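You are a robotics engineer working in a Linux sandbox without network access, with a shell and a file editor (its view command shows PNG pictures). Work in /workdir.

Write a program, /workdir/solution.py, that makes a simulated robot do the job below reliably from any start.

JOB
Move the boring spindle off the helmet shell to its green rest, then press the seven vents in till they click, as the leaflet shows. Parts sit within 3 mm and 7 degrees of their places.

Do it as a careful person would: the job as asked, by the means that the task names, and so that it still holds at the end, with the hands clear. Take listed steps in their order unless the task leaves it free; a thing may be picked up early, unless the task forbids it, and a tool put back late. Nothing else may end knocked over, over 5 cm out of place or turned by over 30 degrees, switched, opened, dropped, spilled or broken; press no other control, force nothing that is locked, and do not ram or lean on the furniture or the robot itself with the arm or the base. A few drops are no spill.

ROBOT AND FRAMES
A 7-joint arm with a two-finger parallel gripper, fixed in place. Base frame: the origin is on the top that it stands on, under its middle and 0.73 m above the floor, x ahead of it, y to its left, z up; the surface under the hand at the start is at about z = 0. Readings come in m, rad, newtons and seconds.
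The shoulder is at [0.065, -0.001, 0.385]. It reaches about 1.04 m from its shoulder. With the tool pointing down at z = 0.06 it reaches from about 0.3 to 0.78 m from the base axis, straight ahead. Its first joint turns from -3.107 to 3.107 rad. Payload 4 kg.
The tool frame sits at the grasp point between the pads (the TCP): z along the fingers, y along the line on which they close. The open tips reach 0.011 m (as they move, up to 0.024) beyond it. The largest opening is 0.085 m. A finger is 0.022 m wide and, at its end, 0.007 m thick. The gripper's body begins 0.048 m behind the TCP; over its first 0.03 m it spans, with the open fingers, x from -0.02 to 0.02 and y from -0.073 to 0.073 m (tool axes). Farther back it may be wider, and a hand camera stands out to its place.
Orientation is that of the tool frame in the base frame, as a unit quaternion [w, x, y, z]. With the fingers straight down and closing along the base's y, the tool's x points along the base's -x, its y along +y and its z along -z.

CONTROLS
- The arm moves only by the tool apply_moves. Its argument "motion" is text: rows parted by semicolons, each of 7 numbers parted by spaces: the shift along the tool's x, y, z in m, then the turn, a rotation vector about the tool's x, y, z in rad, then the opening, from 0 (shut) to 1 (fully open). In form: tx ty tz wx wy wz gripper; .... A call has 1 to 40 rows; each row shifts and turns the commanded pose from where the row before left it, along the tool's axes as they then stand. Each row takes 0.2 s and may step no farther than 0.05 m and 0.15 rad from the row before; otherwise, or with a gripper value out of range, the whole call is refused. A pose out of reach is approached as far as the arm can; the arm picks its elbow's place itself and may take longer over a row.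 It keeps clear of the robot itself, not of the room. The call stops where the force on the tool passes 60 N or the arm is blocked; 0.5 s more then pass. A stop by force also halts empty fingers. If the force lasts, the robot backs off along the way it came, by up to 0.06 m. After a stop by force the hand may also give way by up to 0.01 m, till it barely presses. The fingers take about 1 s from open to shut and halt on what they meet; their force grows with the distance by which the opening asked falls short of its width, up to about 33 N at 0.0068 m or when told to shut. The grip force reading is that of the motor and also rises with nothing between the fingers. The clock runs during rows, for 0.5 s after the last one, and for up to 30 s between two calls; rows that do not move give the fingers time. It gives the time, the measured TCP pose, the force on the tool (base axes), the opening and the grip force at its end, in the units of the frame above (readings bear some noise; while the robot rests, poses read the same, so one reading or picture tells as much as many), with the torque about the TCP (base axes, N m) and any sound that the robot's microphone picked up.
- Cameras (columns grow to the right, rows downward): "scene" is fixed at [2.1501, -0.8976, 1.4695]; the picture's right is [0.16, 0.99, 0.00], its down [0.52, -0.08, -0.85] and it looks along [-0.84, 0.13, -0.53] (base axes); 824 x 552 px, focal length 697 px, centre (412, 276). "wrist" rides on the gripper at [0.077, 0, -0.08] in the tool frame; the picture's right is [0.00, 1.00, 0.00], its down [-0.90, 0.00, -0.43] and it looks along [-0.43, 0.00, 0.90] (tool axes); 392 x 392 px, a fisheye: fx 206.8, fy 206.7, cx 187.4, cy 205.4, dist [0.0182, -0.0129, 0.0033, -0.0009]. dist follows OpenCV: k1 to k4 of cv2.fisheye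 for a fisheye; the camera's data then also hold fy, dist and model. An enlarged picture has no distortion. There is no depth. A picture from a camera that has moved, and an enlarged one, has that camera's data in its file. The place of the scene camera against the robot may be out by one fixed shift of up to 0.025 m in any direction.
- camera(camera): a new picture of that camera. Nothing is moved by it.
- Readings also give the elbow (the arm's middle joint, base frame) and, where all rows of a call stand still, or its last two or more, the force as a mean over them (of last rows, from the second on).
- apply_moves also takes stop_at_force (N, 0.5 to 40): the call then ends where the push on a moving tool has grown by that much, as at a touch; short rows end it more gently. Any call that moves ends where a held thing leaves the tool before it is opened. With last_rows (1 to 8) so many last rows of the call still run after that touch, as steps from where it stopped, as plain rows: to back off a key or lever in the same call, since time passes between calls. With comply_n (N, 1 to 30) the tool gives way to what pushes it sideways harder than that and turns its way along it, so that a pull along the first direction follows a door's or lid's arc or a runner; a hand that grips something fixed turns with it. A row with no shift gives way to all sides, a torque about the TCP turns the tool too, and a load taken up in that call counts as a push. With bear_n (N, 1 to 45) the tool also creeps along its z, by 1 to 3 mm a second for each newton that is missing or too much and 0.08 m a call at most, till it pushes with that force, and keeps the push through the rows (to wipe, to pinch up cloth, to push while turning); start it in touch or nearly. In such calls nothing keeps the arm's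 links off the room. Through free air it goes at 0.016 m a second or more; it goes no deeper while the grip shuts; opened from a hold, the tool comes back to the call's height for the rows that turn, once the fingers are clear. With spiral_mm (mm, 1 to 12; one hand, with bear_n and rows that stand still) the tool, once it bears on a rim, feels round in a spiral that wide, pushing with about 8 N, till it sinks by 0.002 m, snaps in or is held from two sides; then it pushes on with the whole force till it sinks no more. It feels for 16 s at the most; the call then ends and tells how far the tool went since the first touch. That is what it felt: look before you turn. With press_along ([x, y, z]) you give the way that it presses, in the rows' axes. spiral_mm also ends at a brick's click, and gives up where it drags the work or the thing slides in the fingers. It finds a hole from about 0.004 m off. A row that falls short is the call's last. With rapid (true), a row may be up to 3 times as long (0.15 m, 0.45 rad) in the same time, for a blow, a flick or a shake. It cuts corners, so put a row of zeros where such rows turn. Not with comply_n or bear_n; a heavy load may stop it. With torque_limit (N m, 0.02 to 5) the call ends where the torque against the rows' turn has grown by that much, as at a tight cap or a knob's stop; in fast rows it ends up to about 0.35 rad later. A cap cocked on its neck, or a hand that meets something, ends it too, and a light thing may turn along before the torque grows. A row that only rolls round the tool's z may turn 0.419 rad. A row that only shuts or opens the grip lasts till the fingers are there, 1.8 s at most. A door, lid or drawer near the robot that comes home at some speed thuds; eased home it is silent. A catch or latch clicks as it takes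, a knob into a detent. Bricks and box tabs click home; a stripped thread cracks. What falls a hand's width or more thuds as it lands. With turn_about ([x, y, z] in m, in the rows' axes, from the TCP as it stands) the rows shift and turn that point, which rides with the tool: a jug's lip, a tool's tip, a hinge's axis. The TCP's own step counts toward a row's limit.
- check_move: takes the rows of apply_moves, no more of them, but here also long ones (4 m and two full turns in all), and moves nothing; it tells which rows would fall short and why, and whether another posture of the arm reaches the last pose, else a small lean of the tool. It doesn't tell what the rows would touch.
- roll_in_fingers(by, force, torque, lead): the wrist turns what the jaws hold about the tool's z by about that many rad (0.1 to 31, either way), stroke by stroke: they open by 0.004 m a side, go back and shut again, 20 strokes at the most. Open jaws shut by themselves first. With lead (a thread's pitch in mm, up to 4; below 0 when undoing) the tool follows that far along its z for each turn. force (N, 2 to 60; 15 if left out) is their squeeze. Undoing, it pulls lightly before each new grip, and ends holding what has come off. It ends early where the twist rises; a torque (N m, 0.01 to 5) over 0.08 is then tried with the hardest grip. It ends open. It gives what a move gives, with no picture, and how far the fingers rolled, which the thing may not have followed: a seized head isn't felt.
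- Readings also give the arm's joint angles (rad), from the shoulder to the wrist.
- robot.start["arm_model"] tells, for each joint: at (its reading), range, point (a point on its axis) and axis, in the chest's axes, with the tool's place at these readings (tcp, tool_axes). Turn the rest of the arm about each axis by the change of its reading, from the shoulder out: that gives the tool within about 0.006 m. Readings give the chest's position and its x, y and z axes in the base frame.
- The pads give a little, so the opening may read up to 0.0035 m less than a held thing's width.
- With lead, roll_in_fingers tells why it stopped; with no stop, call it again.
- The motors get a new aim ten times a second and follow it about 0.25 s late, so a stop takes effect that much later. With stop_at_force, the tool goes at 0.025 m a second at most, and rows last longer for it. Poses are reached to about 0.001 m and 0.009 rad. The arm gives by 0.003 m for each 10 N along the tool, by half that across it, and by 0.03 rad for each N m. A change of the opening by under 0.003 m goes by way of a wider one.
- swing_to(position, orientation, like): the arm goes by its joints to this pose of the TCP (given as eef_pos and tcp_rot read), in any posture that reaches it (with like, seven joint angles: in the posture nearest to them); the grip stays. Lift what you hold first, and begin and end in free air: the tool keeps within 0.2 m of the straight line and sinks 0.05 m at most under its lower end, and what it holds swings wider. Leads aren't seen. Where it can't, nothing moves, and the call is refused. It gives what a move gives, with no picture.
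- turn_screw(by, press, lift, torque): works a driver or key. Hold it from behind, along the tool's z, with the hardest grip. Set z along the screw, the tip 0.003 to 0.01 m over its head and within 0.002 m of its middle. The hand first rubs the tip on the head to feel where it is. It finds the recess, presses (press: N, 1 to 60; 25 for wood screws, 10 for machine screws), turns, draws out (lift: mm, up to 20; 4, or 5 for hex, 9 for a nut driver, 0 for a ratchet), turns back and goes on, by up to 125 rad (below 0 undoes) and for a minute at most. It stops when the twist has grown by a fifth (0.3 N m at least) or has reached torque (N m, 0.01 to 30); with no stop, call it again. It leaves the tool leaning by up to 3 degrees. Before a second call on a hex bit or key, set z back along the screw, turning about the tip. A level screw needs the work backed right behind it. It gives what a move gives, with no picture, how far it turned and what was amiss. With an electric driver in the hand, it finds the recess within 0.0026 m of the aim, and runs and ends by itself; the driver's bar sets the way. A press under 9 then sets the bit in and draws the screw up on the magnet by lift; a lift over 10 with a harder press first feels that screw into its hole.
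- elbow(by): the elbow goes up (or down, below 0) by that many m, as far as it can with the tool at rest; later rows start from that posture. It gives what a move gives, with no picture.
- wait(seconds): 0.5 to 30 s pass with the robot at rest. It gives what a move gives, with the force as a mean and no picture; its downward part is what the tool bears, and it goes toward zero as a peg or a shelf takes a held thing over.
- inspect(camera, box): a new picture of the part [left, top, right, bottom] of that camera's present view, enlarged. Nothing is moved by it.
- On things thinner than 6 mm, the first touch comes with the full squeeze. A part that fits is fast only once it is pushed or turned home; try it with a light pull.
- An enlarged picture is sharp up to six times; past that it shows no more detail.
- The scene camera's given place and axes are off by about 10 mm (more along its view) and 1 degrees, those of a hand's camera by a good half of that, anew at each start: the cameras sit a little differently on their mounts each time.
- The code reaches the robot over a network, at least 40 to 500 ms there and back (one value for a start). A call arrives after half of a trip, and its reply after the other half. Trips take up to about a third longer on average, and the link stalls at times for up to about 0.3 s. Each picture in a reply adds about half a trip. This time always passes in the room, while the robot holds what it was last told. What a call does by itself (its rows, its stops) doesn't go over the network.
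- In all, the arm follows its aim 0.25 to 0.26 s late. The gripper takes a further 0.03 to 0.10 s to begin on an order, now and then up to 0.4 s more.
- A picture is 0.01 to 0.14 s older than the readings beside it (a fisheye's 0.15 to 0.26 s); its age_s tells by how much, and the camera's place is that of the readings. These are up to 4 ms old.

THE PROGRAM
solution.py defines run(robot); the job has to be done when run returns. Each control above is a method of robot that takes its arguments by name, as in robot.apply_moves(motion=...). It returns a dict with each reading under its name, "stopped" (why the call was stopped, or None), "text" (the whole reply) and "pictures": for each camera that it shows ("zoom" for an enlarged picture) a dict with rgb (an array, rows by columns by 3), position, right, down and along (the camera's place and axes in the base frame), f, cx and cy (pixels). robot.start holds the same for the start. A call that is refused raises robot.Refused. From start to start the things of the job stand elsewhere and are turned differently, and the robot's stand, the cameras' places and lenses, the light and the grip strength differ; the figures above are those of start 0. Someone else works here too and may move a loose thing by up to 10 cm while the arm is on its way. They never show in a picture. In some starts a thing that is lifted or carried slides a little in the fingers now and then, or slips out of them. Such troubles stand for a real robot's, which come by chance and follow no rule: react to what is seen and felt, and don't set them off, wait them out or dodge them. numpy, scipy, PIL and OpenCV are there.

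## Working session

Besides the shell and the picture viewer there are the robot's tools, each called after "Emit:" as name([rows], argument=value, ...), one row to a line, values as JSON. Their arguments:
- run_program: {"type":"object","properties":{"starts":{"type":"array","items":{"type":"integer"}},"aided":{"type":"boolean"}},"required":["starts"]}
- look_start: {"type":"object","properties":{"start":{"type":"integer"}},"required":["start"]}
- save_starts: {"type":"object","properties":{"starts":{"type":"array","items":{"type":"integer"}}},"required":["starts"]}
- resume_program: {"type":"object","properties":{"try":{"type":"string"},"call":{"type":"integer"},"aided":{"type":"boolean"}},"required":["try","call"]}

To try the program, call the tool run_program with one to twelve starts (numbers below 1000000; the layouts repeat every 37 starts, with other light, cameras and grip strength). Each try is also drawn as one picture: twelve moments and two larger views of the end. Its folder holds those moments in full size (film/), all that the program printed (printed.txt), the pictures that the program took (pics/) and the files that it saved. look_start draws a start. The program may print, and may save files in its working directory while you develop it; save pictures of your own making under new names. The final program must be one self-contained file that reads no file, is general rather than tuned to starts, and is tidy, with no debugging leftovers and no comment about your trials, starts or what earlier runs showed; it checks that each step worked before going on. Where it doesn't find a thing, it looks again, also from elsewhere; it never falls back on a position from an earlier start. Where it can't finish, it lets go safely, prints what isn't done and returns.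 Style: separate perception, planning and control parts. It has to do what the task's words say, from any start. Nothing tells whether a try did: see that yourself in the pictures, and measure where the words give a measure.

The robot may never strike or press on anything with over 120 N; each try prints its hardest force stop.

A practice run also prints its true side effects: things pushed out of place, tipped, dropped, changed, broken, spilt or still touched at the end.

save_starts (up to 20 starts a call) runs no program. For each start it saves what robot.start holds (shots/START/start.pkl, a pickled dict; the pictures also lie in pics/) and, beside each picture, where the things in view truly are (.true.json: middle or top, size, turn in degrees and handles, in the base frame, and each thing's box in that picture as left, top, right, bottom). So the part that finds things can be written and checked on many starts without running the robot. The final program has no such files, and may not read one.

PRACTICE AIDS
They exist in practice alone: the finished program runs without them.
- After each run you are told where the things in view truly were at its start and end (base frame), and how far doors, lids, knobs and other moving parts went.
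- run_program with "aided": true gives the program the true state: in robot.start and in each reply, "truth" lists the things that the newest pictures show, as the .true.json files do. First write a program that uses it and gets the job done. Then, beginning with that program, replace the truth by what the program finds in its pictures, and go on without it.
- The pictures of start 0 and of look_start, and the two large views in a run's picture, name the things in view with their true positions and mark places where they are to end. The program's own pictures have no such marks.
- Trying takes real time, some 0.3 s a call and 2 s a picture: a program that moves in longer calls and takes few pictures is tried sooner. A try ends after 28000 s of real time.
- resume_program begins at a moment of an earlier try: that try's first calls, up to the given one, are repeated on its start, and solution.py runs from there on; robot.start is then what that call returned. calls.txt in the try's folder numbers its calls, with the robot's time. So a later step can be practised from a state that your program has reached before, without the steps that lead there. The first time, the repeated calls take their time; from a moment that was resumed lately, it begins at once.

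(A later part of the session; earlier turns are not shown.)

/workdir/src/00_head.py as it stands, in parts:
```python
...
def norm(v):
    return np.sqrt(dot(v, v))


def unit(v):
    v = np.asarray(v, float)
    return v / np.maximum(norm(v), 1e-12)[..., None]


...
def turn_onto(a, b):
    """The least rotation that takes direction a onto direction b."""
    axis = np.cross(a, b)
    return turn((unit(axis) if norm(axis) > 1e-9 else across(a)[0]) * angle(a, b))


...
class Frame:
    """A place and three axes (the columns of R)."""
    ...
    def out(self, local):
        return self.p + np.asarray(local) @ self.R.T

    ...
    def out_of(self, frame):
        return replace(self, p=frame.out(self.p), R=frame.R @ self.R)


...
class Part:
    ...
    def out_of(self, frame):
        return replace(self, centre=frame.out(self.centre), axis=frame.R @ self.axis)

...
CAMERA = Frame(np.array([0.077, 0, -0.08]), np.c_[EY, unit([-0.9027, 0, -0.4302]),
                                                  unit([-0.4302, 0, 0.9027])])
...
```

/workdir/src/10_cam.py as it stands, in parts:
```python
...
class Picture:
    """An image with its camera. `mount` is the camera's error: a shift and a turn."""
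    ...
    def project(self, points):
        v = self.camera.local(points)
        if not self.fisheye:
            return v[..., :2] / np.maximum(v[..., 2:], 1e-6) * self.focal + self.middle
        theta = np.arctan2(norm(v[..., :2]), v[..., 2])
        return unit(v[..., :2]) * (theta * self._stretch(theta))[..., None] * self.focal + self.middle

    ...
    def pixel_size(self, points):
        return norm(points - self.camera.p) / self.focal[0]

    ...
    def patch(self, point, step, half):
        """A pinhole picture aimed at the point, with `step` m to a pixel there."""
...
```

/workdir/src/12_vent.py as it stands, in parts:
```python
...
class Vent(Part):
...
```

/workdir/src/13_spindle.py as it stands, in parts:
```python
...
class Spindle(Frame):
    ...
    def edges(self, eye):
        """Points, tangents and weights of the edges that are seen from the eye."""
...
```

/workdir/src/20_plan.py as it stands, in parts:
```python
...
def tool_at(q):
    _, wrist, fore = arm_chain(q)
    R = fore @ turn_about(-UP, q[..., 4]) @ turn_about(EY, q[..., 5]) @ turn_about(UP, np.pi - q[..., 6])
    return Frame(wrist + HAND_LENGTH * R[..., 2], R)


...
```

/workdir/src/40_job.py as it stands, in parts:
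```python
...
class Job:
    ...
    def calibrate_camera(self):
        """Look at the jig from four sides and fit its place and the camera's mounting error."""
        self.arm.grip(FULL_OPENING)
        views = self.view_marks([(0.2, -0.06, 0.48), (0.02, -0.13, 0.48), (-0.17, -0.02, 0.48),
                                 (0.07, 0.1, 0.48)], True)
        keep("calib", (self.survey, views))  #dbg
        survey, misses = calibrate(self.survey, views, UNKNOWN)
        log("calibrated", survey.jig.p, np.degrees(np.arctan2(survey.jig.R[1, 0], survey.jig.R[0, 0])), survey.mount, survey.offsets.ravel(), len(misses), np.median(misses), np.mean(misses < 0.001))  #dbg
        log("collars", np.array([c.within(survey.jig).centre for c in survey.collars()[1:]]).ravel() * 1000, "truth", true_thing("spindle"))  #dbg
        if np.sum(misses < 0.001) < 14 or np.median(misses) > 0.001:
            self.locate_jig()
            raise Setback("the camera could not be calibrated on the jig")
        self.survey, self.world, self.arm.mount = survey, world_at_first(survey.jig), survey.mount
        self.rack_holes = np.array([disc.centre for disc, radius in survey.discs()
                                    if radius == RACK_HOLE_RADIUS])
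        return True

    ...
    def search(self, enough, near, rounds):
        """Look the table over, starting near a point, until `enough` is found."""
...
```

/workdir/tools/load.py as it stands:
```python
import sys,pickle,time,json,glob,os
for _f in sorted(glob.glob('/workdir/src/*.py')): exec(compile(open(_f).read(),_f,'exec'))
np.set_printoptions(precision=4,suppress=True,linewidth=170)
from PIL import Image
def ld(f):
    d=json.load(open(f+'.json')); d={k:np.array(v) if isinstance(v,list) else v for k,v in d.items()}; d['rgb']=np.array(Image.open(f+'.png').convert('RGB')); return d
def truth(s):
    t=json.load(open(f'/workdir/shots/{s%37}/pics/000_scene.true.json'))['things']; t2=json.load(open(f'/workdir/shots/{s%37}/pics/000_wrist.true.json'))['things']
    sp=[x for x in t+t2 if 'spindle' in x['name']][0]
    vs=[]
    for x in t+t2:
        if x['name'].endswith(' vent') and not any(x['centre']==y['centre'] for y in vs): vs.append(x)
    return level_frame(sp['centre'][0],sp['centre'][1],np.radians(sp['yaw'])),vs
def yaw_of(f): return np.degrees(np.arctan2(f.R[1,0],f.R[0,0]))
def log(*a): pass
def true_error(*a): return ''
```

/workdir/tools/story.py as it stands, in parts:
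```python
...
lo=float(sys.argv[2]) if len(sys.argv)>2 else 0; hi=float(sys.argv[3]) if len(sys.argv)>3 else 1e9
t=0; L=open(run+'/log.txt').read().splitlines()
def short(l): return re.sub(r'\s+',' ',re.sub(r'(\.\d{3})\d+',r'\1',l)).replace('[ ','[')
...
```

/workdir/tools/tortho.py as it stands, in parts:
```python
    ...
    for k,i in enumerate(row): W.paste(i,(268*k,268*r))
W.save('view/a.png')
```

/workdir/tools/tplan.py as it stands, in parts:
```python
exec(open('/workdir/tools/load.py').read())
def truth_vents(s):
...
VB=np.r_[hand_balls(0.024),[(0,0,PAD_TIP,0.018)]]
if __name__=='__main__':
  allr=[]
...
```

```bash
cd /workdir && ls runs/018_start10/pics | grep png | tr '\n' ' ' | cut -c1-1500; ls runs/018_start5/pics | grep png | tr '\n' ' ' | cut -c1-900
```

```text
000_scene.png 000_wrist.png 004_wrist.png 007_zoom.png 008_zoom.png 009_zoom.png 013_zoom.png 014_zoom.png 015_zoom.png 019_zoom.png 020_zoom.png 024_zoom.png 025_zoom.png 026_zoom.png 031_zoom.png 038_zoom.png 043_zoom.png 046_zoom.png 050_zoom.png 053_zoom.png 058_zoom.png 062_zoom.png 063_zoom.png 064_zoom.png 066_zoom.png 067_zoom.png 068_zoom.png 070_zoom.png 071_zoom.png 072_zoom.png 076_zoom.png 077_zoom.png 078_zoom.png 080_zoom.png 081_zoom.png 085_zoom.png 091_zoom.png 099_zoom.png 107_zoom.png 118_zoom.png 123_zoom.png 131_zoom.png 137_zoom.png 147_zoom.png 154_zoom.png 161_zoom.png 168_zoom.png 171_zoom.png 181_zoom.png 188_zoom.png 200_zoom.png 210_zoom.png 217_zoom.png 222_zoom.png 231_zoom.png 237_zoom.png 244_zoom.png 250_zoom.png 259_zoom.png 268_zoom.png 283_zoom.png 289_zoom.png 294_zoom.png 301_zoom.png 306_zoom.png 313_zoom.png 323_zoom.png 330_zoom.png 336_zoom.png 346_zoom.png 347_zoom.png 348_zoom.png 352_zoom.png 353_zoom.png 354_zoom.png 355_zoom.png 357_zoom.png 358_zoom.png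 359_zoom.png 360_zoom.png 363_zoom.png 368_zoom.png 376_zoom.png 381_zoom.png 390_zoom.png 398_zoom.png 403_zoom.png 408_zoom.png 420_zoom.png 427_zoom.png 432_zoom.png 442_zoom.png 447_zoom.png 454_zoom.png 460_zoom.png 469_zoom.png 476_zoom.png 484_zoom.png 492_zoom.png 501_zoom.png 
000_scene.png 000_wrist.png 003_wrist.png 007_zoom.png 008_zoom.png 012_zoom.png 013_zoom.png 017_zoom.png 018_zoom.png 022_zoom.png 023_zoom.png 028_zoom.png 035_zoom.png 039_zoom.png 043_zoom.png 047_zoom.png 052_zoom.png 055_zoom.png 056_zoom.png 058_zoom.png 059_zoom.png 061_zoom.png 062_zoom.png 063_zoom.png 065_zoom.png 069_zoom.png 070_zoom.png 072_zoom.png 073_zoom.png 075_zoom.png 079_zoom.png 080_zoom.png 086_zoom.png 096_zoom.png 103_zoom.png 113_zoom.png 121_zoom.png 130_zoom.png 141_zoom.png 151_zoom.png 157_zoom.png 165_zoom.png 172_zoom.png 182_zoom.png 189_zoom.png 197_zoom.png 201_zoom.png 213_zoom.png 226_zoom.png 227_zoom.png 231_zoom.png 232_zoom.png 233_zoom.png 234_zoom.png 235_zoom.png 238_zoom.png 239_zoom.png 240_zoom.png 241_zoom.png 242_zoom.png 243_zoom.png 247_zoom.png 248_zoom.png 249_zoom.png 250_zoom.png 251_zoom.png 252_zoom.png 253_zoom.png 257_zoom.png 
```

```bash
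cd /workdir && cat > tools/inhand.py <<'EOF'
exec(open('/workdir/tools/load.py').read())
import re
from PIL import ImageDraw
def vecs(l): return [np.array(x.split(),float) for x in re.findall(r'\[([-\d. e+]+)\]',l)]
def tool_of(pic):
    R=pic.given.R@CAMERA.R.T
    return Frame(pic.given.p-R@CAMERA.p,R)
def samples(run):
    L=open(run+'/log.txt').read().splitlines()
    mount=vecs([l for l in L if l.startswith('calibrated')][-1])[1]
    lines=[l for l in L if l.startswith('in hand')]
    fs=sorted(glob.glob(run+'/pics/*_zoom.json'),key=lambda f:int(f.split('/')[-1].split('_')[0])); out=[]; k=0
    for f in fs:
        if k==len(lines): break
        d=json.load(open(f))
        if d['f']<700: continue
        pic=Picture(ld(f[:-5]),mount); v=vecs(lines[k])
        # tool pose from the last move
        T=TOOLS(run,L,lines[k],pic)
        if T is None: continue
        px=pic.project(T.out(v[2])); size=pic.rgb.shape[0]
        if norm(px-size/2)<0.06*size and abs(0.024/pic.pixel_size(T.out(v[2]))/(size/2)-1)<0.15:
            out.append(dict(f=f,pic=pic,tool=T,seen=Vent(v[0],unit(v[1])),exp=Vent(v[2],unit(v[3])),score=float(lines[k].split()[2]),err=v[4] if len(v)>4 else None,line=lines[k])); k+=1
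    assert k==len(lines),(run,k,len(lines))
    return out
def TOOLS(run,L,line,pic):
    i=L.index(line); m=[l for l in L[:i] if l.startswith('   move')][-1]
    p=vecs(m)[0]+vecs(m)[1]/1000; q=np.array(eval(re.search(r'q (\[.*?\])',m)[1]))
    R=tool_at(q).R
    if norm(p+R@CAMERA.p-pic.given.p)>0.004: return None
    return Frame(p,turn_onto(R@CAMERA.p,pic.given.p-p)@R)
def draw(s,vent=None,size=300):
    T=s['tool']; c=T.out(s['exp'].centre); patch=s['pic'].patch(c,0.048/size,0.024)
    im=Image.fromarray(np.clip(patch.rgb,0,255).astype(np.uint8)); d=ImageDraw.Draw(im)
    if vent is not None:
        for u,v in patch.project(vent.edges(patch.camera.p)[0]): d.point([(u,v)],fill=(0,255,0))
        d.text((3,3),f"{s['f'].split('/')[1][4:]} {s['f'][-13:-10]} {vent.score:.2f}",fill=(255,0,255))
    return im
def montage(ims,cols):
    s=ims[0].width; W=Image.new('RGB',(s*cols,s*((len(ims)+cols-1)//cols)))
    for k,i in enumerate(ims): W.paste(i,(s*(k%cols),s*(k//cols)))
    W.save('view/a.png')
if __name__=='__main__':
    S=sum((samples(r) for p in sys.argv[1:] for r in sorted(glob.glob(f'runs/{p}_*'))),[])
    print(len(S),np.sort([s['score'] for s in S])[:20])
    E=np.array([s['err'] for s in S if s['err'] is not None and norm(s['err'])<15]); print(E.mean(0),E.std(0))
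    S.sort(key=lambda s:s['score'])
    montage([draw(s,replace(s['seen'].out_of(s['tool']),score=s['score'])) for s in S[:15]],5)
EOF
python tools/inhand.py 018
```

```text
145 [0.29 0.34 0.34 0.56 0.58 0.58 0.59 0.62 0.62 0.62 0.63 0.64 0.64 0.64 0.65 0.65 0.65 0.65 0.65 0.66]
[-0.789  -0.1421 -0.2048] [0.6181 0.4748 0.8907]
```

View /workdir/view/a.png

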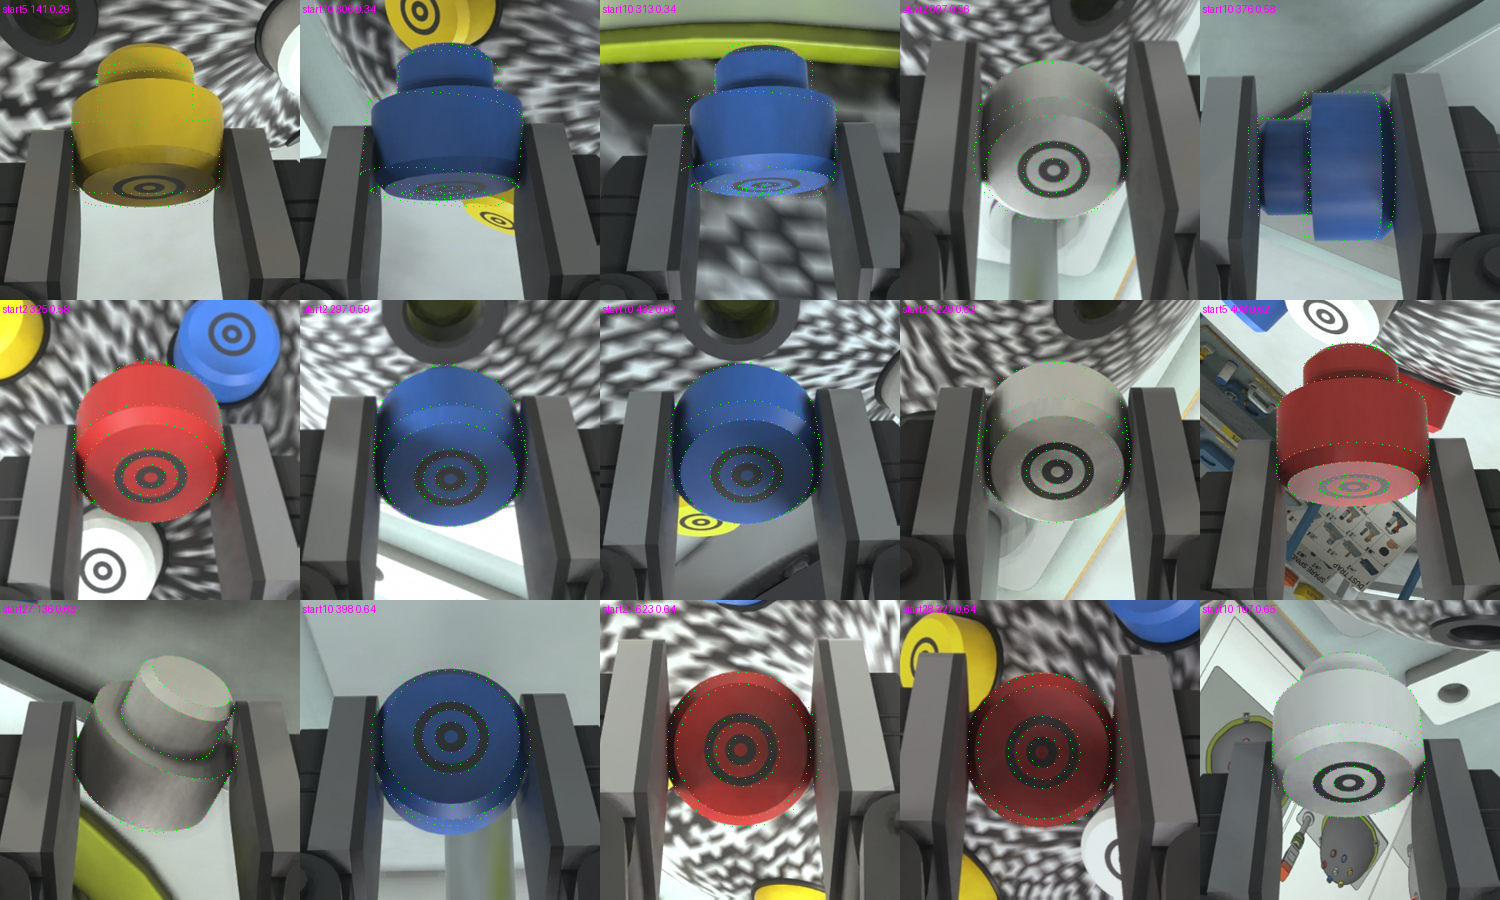

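```bash
cd /workdir && wc -l src/*.py && cat src/40_job.py
```

```text
   223 src/00_head.py
   137 src/10_cam.py
   100 src/11_calib.py
   203 src/12_vent.py
   170 src/13_spindle.py
   633 src/20_plan.py
   130 src/30_control.py
   560 src/40_job.py
  2156 total
# ======================================================================================
# The job
# ======================================================================================

class Job:
    def __init__(self, robot):
        self.robot, self.arm = robot, Arm(robot)
        self.survey = self.world = self.rack_holes = None
        self.held = self.lost_at = None
        self.failed, self.unsettled = [], False
        self.chance = np.random.default_rng(0)
        self.left = ["spindle to its rest"] + [f"{collar.colour} vent" for collar in COLLARS]

    def do(self):
        self.attempt(self.locate_jig, 2)
        self.attempt(self.calibrate_camera, 3)
        self.attempt(self.park_spindle, 10)
        self.left.pop(0)
        self.attempt(self.note_vents, 3)
        for number in range(len(COLLARS)):
            seating, self.failed = seating_costs(self.world, self.survey.seat(number)), []
            self.attempt(lambda: self.fit_vent(number, seating), 14)
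            self.world.seated.append(self.survey.seat(number))
            self.left.pop(0)

    def attempt(self, step, times):
        """Repeat a step until it reports that it is done."""
        reason = "it did not work out"
        for _ in range(times):
            try:
                if step():
                    return
            except Setback as setback:
                log("SETBACK", setback)  #dbg
                reason = setback
                if self.held and not self.arm.holding:
                    self.note_loss()
        raise Setback(reason)

    def note_loss(self):
        """What was held has fallen: get the hand out of its way and let it come to rest."""
        arm = self.arm
        if isinstance(self.held, Spindle):
            self.world.spindle, self.unsettled = replace(self.held.out_of(arm.tool), score=0), True
        self.held, self.lost_at = None, arm.tool.p * [1, 1, 0]
        arm.line(arm.aim.shifted(0.05 * UP))
        arm.grip(WIDE)
        arm.pause(2)

    def check_grip(self):
        if self.held and not self.arm.holding:
            raise Setback("what was held slipped out of the fingers")

    def balls(self):
        """The hand and its load, in the tool frame."""
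        load = spindle_balls(self.held) if isinstance(self.held, Spindle) else [(0, 0, PAD_TIP, 0.018)]
        return np.r_[hand_balls(max(self.arm.opening, self.arm.width)), load]

    def travel(self, options):
        """Go to the entry of the first of the stations that can be reached, and return it."""
        arm = self.arm
        for station in islice(options, 8):
            now, before = arm.posture, arm.reply
            if np.abs(now - station.posture).max() < 0.25 and norm(arm.aim.p - station.entry.p) < 0.03:
                there = arm.line(station.entry)
            else:
                there = self.follow(plan_route(self.world, now, station.posture, self.balls(),
                                               bool(self.held), self.chance))
            self.check_grip()
            if arm.reply is not before and arm.reply["stopped"]:
                raise Setback("the arm was stopped on its way")
            if there and (np.allclose(station.pose.p, station.entry.p) or arm.can_reach(station.pose)):
                return station
        raise Setback("there was no free way to go")

    def follow(self, route):
        """Swing from posture to posture; whether the arm got to the last."""
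        log("  route", route and len(route) - 1, route and self.held and np.round(self.world.jig.local(fingertips(tool_at(np.array(route)))), 2).tolist())  #dbg
        for start, goal in zip(route, route[1:]):
            self.check_grip()
            if not self.arm.swing(start, goal):
                return False
        return bool(route)

    def view_from(self, eye, yaws, costs=0.0):
        """Put the camera at the eye, or failing that near it."""
        shifts = np.r_[[(0, 0, 0)], 0.06 * spokes(UP, 6), 0.13 * spokes(UP, 6), [0.06 * UP]]
        self.travel(vantages(self.world, self.arm.posture, eye + shifts, yaws,
                             costs + 25 * norm(shifts)[:, None]))

    def in_view(self, points):
        eye = self.arm.tool.out(CAMERA.p)
        return (self.world.in_sight(eye, points)
                & clear_of_hand(self.arm.tool, max(self.arm.opening, self.arm.width), points))

    # ---- finding the jig ----

    def locate_jig(self):
        pictures, arm = self.robot.start["pictures"], self.arm
        jig = find_jig(Picture(pictures["wrist"])) or find_jig(Picture(pictures["scene"]))
        for k in range(8):
            if jig:
                self.world = world_at_first(jig)
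                self.view_from(jig.out([0.08, -0.03, 0.56] + 0.05 * min(k, 1) * spokes(UP, 8)[k]), circle(8))
            else:
                raised = arm.aim.shifted(UP * max(0.0, 0.52 - arm.aim.p[2]))
                arm.line(Frame(raised.p, turn(UP * (1.2, 1.2, -2.4, -1.2, -1.2)[k % 5]) @ raised.R))
            seen = find_jig(arm.look())
            if seen and jig:
                self.survey = Survey(seen, np.zeros(6), np.zeros((len(MARKS), 2)))
                self.world = world_at_first(seen)
                return True
            jig = jig or seen or find_jig(arm.overview())
        raise Setback("the jig with the spindle and the rest was not found")

    def view_marks(self, eyes, usable):
        """Pictures of the usable marks from the eyes (jig frame), with the hand turned anew each time."""
        arm, views, used = self.arm, [], []
        marks = np.array([disc.centre for disc, _ in self.survey.discs()])
        groups = np.split(np.arange(len(marks)), np.cumsum([len(COLLARS) - 1, len(RACKS[0])]))
        for eye in eyes:
            yaws = circle(16)
            self.view_from(self.survey.jig.out(eye), yaws,
                           sum(4 * np.exp(-wrap(yaws - yaw) ** 2 / 0.8) for yaw in used))
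            used.append(np.arctan2(-arm.aim.R[1, 0], -arm.aim.R[0, 0]))
            eye, unhidden = arm.tool.out(CAMERA.p), usable & self.in_view(marks + 0.012 * UP)
            for group in groups:
                rays = unit(marks[group[unhidden[group]]] - eye)
                if len(rays):
                    half = angle(rays, rays.mean(0)).max() * 0.35 + 0.04
                    views.append((arm.zoom(eye + unit(rays.mean(0)) * 0.35, half).data, unhidden))
        return views

    def calibrate_camera(self):
        """Look at the jig from four sides and fit its place and the camera's mounting error."""
        self.arm.grip(FULL_OPENING)
        views = self.view_marks([(0.2, -0.06, 0.48), (0.02, -0.13, 0.48), (-0.17, -0.02, 0.48),
                                 (0.07, 0.1, 0.48)], True)
        keep("calib", (self.survey, views))  #dbg
        survey, misses = calibrate(self.survey, views, UNKNOWN)
        log("calibrated", survey.jig.p, np.degrees(np.arctan2(survey.jig.R[1, 0], survey.jig.R[0, 0])), survey.mount, survey.offsets.ravel(), len(misses), np.median(misses), np.mean(misses < 0.001))  #dbg
        log("collars", np.array([c.within(survey.jig).centre for c in survey.collars()[1:]]).ravel() * 1000, "truth", true_thing("spindle"))  #dbg
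        if np.sum(misses < 0.001) < 14 or np.median(misses) > 0.001:
            self.locate_jig()
            raise Setback("the camera could not be calibrated on the jig")
        self.survey, self.world, self.arm.mount = survey, world_at_first(survey.jig), survey.mount
        self.rack_holes = np.array([disc.centre for disc, radius in survey.discs()
                                    if radius == RACK_HOLE_RADIUS])
        return True

    def resurvey(self):
        """Sight the open collars and the rest anew, in case the jig has been nudged."""
        usable = np.array([radius != RACK_HOLE_RADIUS for _, radius in self.survey.discs()])
        usable[:max(0, len(self.world.seated) - 1)] = False
        views = self.view_marks([(0.13, -0.08, 0.46), (0.1, 0.03, 0.48)], usable)
        survey, misses = calibrate(self.survey, views, NUDGED)
        log("resurvey", (survey.numbers() - self.survey.numbers())[:3] * 1000, misses * 1000)  #dbg
        if np.median(misses) < 0.002:
            self.survey = survey

    # ---- the spindle ----

    def park_spindle(self):
        """One round of getting the spindle onto its rest; whether it stands there."""
        arm, world = self.arm, self.world
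        if not self.held:
            if not world.spindle.score:
                world.spindle = self.find_spindle()
            if self.unsettled:
                self.resurvey()
                self.note_vents()
                self.unsettled = False
            if stands_on(world.spindle, self.survey.rest()):
                return True
            self.pick_spindle()
        self.lift_spindle()
        options = rest_stations(world, arm.posture, self.held, self.survey.rest())
        if options:
            self.travel(options)
            self.seat_spindle()
        else:
            self.lay_spindle_down()
        return False

    def find_spindle(self):
        """Look from several sides, first where it was last, till the spindle's pose is sure."""
        arm, cap, eyes, views = self.arm, self.world.spindle.cap, [], []
        for _ in range(8):
            height = max(0.2, 0.44 - cap[2])
            self.travel(vantages_round(self.world, arm.posture, cap, height, eyes[-3:]))
            eyes.append(arm.tool.out(CAMERA.p))
            seen = find_cap(arm.look(), cap, self.survey.jig)
            if seen is None:
                seen = find_cap(arm.overview(), cap, self.survey.jig)
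                anywhere = self.survey.jig.out([*self.chance.uniform(-0.2, 0.2, 2), 0])
                cap = anywhere if seen is None else seen
                continue
            cap = seen
            view = CapView(arm.zoom(cap, 0.15), cap)
            if view.shows_cap:
                views.append(view)
            for count in range(min(len(views), 3), 1, -1):
                spindle = fit_spindle(views[-count:])
                log("spindle", round(spindle.score, 2), spindle.out(0.061 * UP), np.degrees(angle(spindle.R[:, 2], UP)), spindle.R[:, 2], true_thing("spindle"))  #dbg
                if spindle.score > SURE:
                    return spindle
        raise Setback("the spindle was not found")

    def confirm_spindle(self):
        """Check in a picture from close by that the spindle is where it is thought to be."""
        spindle = self.world.spindle
        seen = settle_spindle([CapView(self.arm.zoom(spindle.centre, 0.09), spindle.centre)], [spindle])
        log("confirm spindle", seen.score, seen.cap - spindle.cap, np.degrees(angle(seen.R[:, 2], spindle.R[:, 2])))  #dbg
        if not (seen.score > LIKELY and norm(seen.cap - spindle.cap) < 0.006):
            self.world.spindle = replace(spindle, score=0)
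            raise Setback("the spindle has moved")

    def pick_spindle(self):
        arm, world, spindle = self.arm, self.world, self.world.spindle
        holds = resting_costs(world, self.survey.rest())
        station = self.travel(spindle_stations(world, arm.posture, spindle, holds, self.failed))
        arm.grip(station.opening)
        log("pick spindle", station.cost, spindle.within(station.pose).p, spindle.within(station.pose).R[:, 2], station.opening)  #dbg
        self.confirm_spindle()
        if arm.line(station.pose, stop_at_force=6):
            arm.grip(0)
        if not (arm.holding and 0.034 < arm.width < 0.049):
            self.failed.append(station.pose)
            world.spindle = replace(spindle, score=0)
            arm.grip(station.opening)
            arm.line(station.entry)
            raise Setback("the grip on the spindle failed")
        self.held, world.spindle = spindle.within(station.pose), None

    def look_at_held_spindle(self):
        """Measure how the spindle sits in the fingers, and return where it is."""
        arm = self.arm
        self.check_grip()
        picture = arm.zoom(arm.tool.out(self.held.out(0.09 * UP)), 0.08)
        self.check_grip()
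        seen = spindle_in_hand(picture, arm.tool, self.held)
        log("spindle in hand", round(seen.score, 2), seen.p * 1000, np.degrees(np.arcsin(seen.R[:2, 2])), "centre", seen.out_of(arm.tool).out(0.061 * UP), np.degrees(angle(seen.out_of(arm.tool).R[:, 2], UP)), true_thing("spindle"), arm.reply["ft_torque"])  #dbg
        if seen.score > LIKELY:
            self.held = seen
        return self.held.out_of(arm.tool)

    def lift_spindle(self):
        """Lift the spindle till a picture shows that it hangs clear of everything."""
        arm = self.arm

        def shift():
            balls = self.balls()
            return way_out(self.world, np.c_[arm.tool.out(balls[:, :3]), balls[:, 3]])

        for _ in range(4):
            if shift().any():
                arm.line(arm.aim.shifted(shift() + 0.008 * UP), 0.008, stop_at_force=16)
            self.look_at_held_spindle()
            if not shift().any():
                return
        self.failed.append(arm.aim)
        self.release_spindle()
        raise Setback("the spindle could not be lifted clear")

    def seat_spindle(self):
        """Lower the bit into the rest's hole, and let go once the flange is seen to be down."""
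        arm, rest = self.arm, self.survey.rest()
        spindle = self.look_at_held_spindle()
        for offset in np.r_[[(0, 0, 0)], 0.002 * spokes(UP, 5)]:
            for _ in range(4):
                upright = Frame(rest + offset, turn_onto(spindle.R[:, 2], UP) @ spindle.R)
                goal, before = tool_holding(self.held, upright), self.held
                if not arm.line(goal.shifted(UP * (SPINDLE_BIT + 0.01)), 0.01):
                    raise Setback("the spindle could not be brought over its rest")
                spindle = self.look_at_held_spindle()
                if norm(self.held.p - before.p) < 0.0015:
                    break
            arm.line(goal.shifted(-0.012 * UP), 0.003, stop_at_force=7)
            if stands_on(self.look_at_held_spindle(), rest):
                return self.release_spindle()
            arm.line(arm.aim.shifted(UP * (SPINDLE_BIT + 0.01)), 0.005)
            spindle = self.look_at_held_spindle()
        raise Setback("the spindle did not enter its rest")

    def lay_spindle_down(self):
        arm = self.arm
        holds = resting_costs(self.world, self.survey.rest())
        station = self.travel(lay_down_stations(self.world, arm.posture, self.held, holds))
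        arm.line(station.pose.shifted(-0.025 * UP), 0.003, stop_at_force=8)
        self.check_grip()
        self.release_spindle()

    def release_spindle(self):
        arm = self.arm
        self.world.spindle, self.held = self.held.out_of(arm.tool), None
        arm.grip(0.062)
        arm.line(arm.aim.backed(0.07), 0.012)
        self.confirm_spindle()

    # ---- finding vents ----

    def scan(self, picture, cells):
        """Note the vents that the picture shows at the cells, and return them."""
        found = []
        for vent in find_vents(picture, cells, self.rack_holes):
            if vent.score < SURE and picture.pixel_size(vent.centre) > 0.00045:
                vent = fit_vent(self.arm.zoom(vent.centre, 0.03), vent.centre, ALL_AXES, 0.005)
            plain = vent.colour in ("red", "blue") and vent.score > LIKELY
            log("  saw", vent.colour, round(vent.score, 2), vent.centre, vent.axis, true_error(vent))  #dbg
            if (plain or vent.colour and vent.score > SURE) and all(
                    norm(vent.centre - other.centre) > 0.018 for other in found + self.world.seated):
                found.append(self.world.settled(vent, picture.camera.p))
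        self.world.loose = found + [old for old in self.world.loose
                                    if all(norm(old.centre - new.centre) > 0.018 for new in found)]
        return found

    def note_vents(self):
        self.arm.grip(WIDE)
        self.search(lambda: len(self.world.loose) >= len(COLLARS), self.survey.jig.p, 1)
        return True

    def search(self, enough, near, rounds):
        """Look the table over, starting near a point, until `enough` is found."""
        arm, world = self.arm, self.world
        for k in range(rounds):
            cells = world.cells(steps(-0.58, 0.58, 0.02), steps(-0.34, 0.36, 0.02))
            if k == 0:
                cells = cells[np.all(np.abs(world.jig.local(cells)) < (0.43, 0.29, 0.05), 1)]
            visited = []
            for _ in range(12):
                cells = self.scan_from_here(cells, near, enough)
                if enough():
                    return
                weights = 1 / (1 + (norm(cells - near) / 0.25) ** 4)
                options = search_stations(world, arm.posture, cells, weights, visited)
                if not options:
                    break
                visited.append(self.travel(options).pose.out(CAMERA.p))

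    def scan_from_here(self, cells, near, enough):
        """Scan the cells that are in good view, tile by tile; returns the others."""
        eye = self.arm.tool.out(CAMERA.p)
        good = self.in_view(cells) & (angle(eye - cells, UP) < 0.7) & (norm(eye - cells) < 0.56)
        unseen, least = np.ones(len(cells), bool), min(6, max(1, good.sum() // 2))
        while not enough():
            points = cells[good & unseen]
            counts = (norm(points[:, None] - points) < 0.1).sum(1)
            if not len(points) or counts.max() < least:
                break
            picture = self.arm.zoom(points[np.argmax(counts / (1 + norm(points - near)))], 0.115)
            shown = good & picture.shows(cells, 0.016)
            if not (shown & unseen).any():
                break
            log("  tile", cells[shown].mean(0), (shown & unseen).sum(), "of", unseen.sum())  #dbg
            self.scan(picture, cells[shown])
            unseen &= ~shown
        return cells[unseen]

    # ---- handling vents ----

    def fit_vent(self, number, seating):
        """One round of getting a vent into its seat; whether it is in."""
        if self.unsettled:
            self.resurvey()
            self.unsettled = False
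        seat = self.survey.seat(number)
        if not self.held:
            self.pick(*self.choose(seat.colour, seating), seating)
        if insertable(self.held) and seat_stations(self.world, None, self.held, seat):
            return self.insert(seat)
        self.put_down(seating)
        return False

    def choose(self, colour, seating):
        """The vent of that colour that is best to grip, and the ways to grip it."""
        arm, world = self.arm, self.world

        def known():
            return [vent for vent in world.loose if vent.colour == colour]

        if not known():
            self.search(known, self.survey.jig.p if self.lost_at is None else self.lost_at, 3)
        if not known():
            raise DeadEnd(f"no {colour} vent was found")
        for anyhow in (False, True):
            choices = [(vent, grasp_stations(world, arm.posture, vent, seating, self.failed, anyhow))
                       for vent in known()]
            choices = [choice for choice in choices if choice[1]]
            if choices:
                return min(choices, key=lambda choice: choice[1][0].cost)
        vent = known()[-1]
        self.travel(vantages_round(world, arm.posture, vent.centre, 0.22, [arm.tool.out(CAMERA.p)]))
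        self.look_again(vent)
        raise Setback(f"the {colour} vent lies where it cannot be gripped")

    def pick(self, vent, options, seating):
        arm, world = self.arm, self.world
        for fresh in (False, True, True, True):
            seen_from = arm.aim
            station = self.travel(options)
            log("pick", vent.colour, vent.centre, vent.axis, "cost", station.cost, "held", vent.within(station.pose).centre, vent.within(station.pose).axis, station.opening, "J", world.jig.local(vent.centre))  #dbg
            arm.grip(station.opening)
            if fresh and norm(seen_from.p - station.entry.p) < 0.04:
                break
            self.failed.append(station.pose)
            vent = self.look_again(vent)
            self.failed.pop()
            options = grasp_stations(world, arm.posture, vent, seating, self.failed, True)
        arm.line(station.pose, 0.005, stop_at_force=7)
        if norm(arm.tool.p - station.pose.p) < 0.005:
            arm.grip(0)
        if not (arm.holding and arm.width < 0.031):
            self.failed.append(station.pose)
            arm.grip(station.opening)
            arm.line(station.entry)
            raise Setback("the grip on the vent failed")
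        self.held = vent.within(arm.aim)
        world.loose.remove(vent)
        lifted = arm.aim.shifted(0.011 * UP)
        arm.path([(lifted, 0.006), (lifted.backed(0.018), 0.01)])
        self.look_in_hand()

    def look_again(self, vent):
        """The vent as it now lies, seen from close by."""
        world = self.world
        cells = world.cells(*(steps(v - 0.04, v + 0.04, 0.01) for v in world.jig.local(vent.centre)[:2]))
        world.loose.remove(vent)
        picture = self.arm.zoom(vent.centre, 0.05)
        found = [seen for seen in self.scan(picture, cells[picture.shows(cells, 0.01)])
                 if seen.colour == vent.colour]
        if not found:
            self.lost_at = vent.centre
            raise Setback("the vent has been moved")
        return min(found, key=lambda seen: norm(seen.centre - vent.centre))

    def look_in_hand(self):
        """Measure how the vent sits in the fingers; whether that is about as it was thought to."""
        self.check_grip()
        picture = self.arm.zoom(self.arm.tool.out(self.held.centre), 0.024)
        self.check_grip()
        tool, before = self.arm.tool, self.held
        expected = before.out_of(tool)
        axes = turn_about(tool.R[:, 1], steps(-0.3, 0.3, 0.15)) @ expected.axis
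        seen = fit_vent(picture, expected.centre, axes, 0.004)
        if seen.score < SURE:
            seen = best_of([seen, fit_vent(picture, expected.centre, ALL_AXES @ tool.R.T, 0.012)])
        log("in hand", round(seen.score, 2), seen.within(tool).centre, seen.within(tool).axis, "expected", self.held.centre, self.held.axis, true_error(seen, tool))  #dbg
        if seen.score > LIKELY:
            self.held = replace(seen.within(tool), colour=before.colour)
        return norm(before.centre - self.held.centre) < 0.003 and angle(before.axis, self.held.axis) < 0.15

    def insert(self, seat):
        arm = self.arm
        self.travel(sheltered_stations(self.world, arm.posture, self.held, seat))
        if not self.look_in_hand():
            return False
        goal = tool_for(self.held, seat, arm.aim.R)

        def over(gap):
            return goal.shifted(gap * seat.axis)

        def short():
            return (arm.tool.p - goal.p) @ seat.axis

        arm.heard = ""
        arm.path([(over(HOVER), 0.035), (over(STEM_LENGTH + 0.005), 0.016), (over(STEM_LENGTH - 0.002), 0.0025)])
        log("mouth", (arm.tool.p - goal.p) @ axes_along(seat.axis) * 1000, arm.reply["contact_force"])  #dbg
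        if arm.holding:
            arm.line(goal, 0.0015, stop_at_force=7)
        if arm.holding and short() > STEM_LENGTH - 0.0015:
            arm.feel_in(-seat.axis, 12)
        if arm.holding and short() > STEM_LENGTH - 0.0025:
            arm.line(arm.aim.shifted(0.025 * seat.axis))
            self.unsettled = True
            raise Setback("the vent did not enter its hole")
        if arm.holding:
            arm.line(arm.aim.shifted(-(short() + 0.008) * seat.axis), 0.001, stop_at_force=20)
            log("pushed", short(), arm.heard)  #dbg
            arm.line(arm.tool)
            arm.grip(0.036)
        self.held = None
        arm.line(over(0.05))
        arm.grip(WIDE)
        return self.check_seat(seat)

    def check_seat(self, seat):
        """Whether the vent is home; one that stands proud is pressed with the fingertips."""
        arm = self.arm
        for _ in range(3):
            seen = fit_vent(arm.zoom(seat.centre, 0.03), seat.centre, [seat.axis], 0.008)
            proud = (seen.centre - seat.centre) @ seat.axis
            log("SEAT", round(seen.score, 2), seen.colour, (seen.centre - seat.centre) @ self.survey.jig.R * 1000, "proud", proud, "tilt", np.degrees(angle(seen.axis, seat.axis)), seen.within(self.survey.jig).centre, seen.within(self.survey.jig).axis, arm.heard[:8], true_error(seat, self.survey.jig))  #dbg
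            clicked = "snap" in arm.heard or "click" in arm.heard
            if not clicked and (seen.score < LIKELY or seen.colour != seat.colour):
                self.lost_at = seat.centre * [1, 1, 0]
                return False
            if clicked and (proud < 0.004 or seen.score < LIKELY):
                return True
            self.press(seat)
        return proud < 0.002

    def press(self, seat):
        arm = self.arm
        arm.grip(0)
        tips = [Part(FINGERS_ALONG * (PAD_TIP + HEAD_HALF), -FINGERS_ALONG)]
        for lean in (0.35, -0.35):
            axis = np.array([np.sin(lean), 0, -np.cos(lean)])
            tips.append(Part(PAD_CORNERS[int(lean < 0)] - axis * HEAD_HALF, axis))
        station = self.travel(option for tip in tips
                              for option in seat_stations(self.world, arm.posture, tip, seat)[:3])
        arm.line(station.pose.shifted(-0.009 * seat.axis), 0.0015, stop_at_force=24)
        arm.line(station.entry.shifted(0.015 * seat.axis))
        arm.grip(WIDE)

    def put_down(self, seating):
        """Stand or lay the held vent in a free place, to grip it anew."""
        arm, targets = self.arm, {}

        def options():
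            for station, target in put_down_stations(self.world, arm.posture, self.held, seating):
                targets[station.index] = target
                yield station

        target = targets[self.travel(options()).index]
        log("put down", target.centre, target.axis)  #dbg
        if not self.look_in_hand():
            return
        goal = tool_for(self.held, target, arm.aim.R)
        arm.line(goal.shifted(0.006 * UP), 0.008)
        arm.line(goal.shifted(-0.003 * UP), 0.001, stop_at_force=3)
        arm.grip(WIDE)
        self.held = None
        self.world.loose.append(target)
        arm.line(arm.aim.backed(0.055), 0.012)

    def withdraw(self):
        """Put whatever is held down in a free place, and lift the hand clear."""
        def let_go():
            if isinstance(self.held, Spindle):
                self.lift_spindle()
                self.lay_spindle_down()
            elif self.held:
                self.put_down(np.zeros(len(LEANS)))
            return not self.held

        self.attempt(let_go, 3)
        self.arm.line(self.arm.aim.shifted(0.06 * UP), stop_at_force=10)


def run(robot):
    job = Job(robot)
    try:
        job.do()
        print("Done: the spindle is on its rest and the seven vents have clicked in.")
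    except (Setback, DeadEnd, robot.Refused) as trouble:
        print(f"Stopped, as {trouble}. Not done: {', '.join(job.left)}.")
    try:
        job.withdraw()
    except (Setback, robot.Refused) as trouble:
        print(f"The hand is not clear, as {trouble}.")
```

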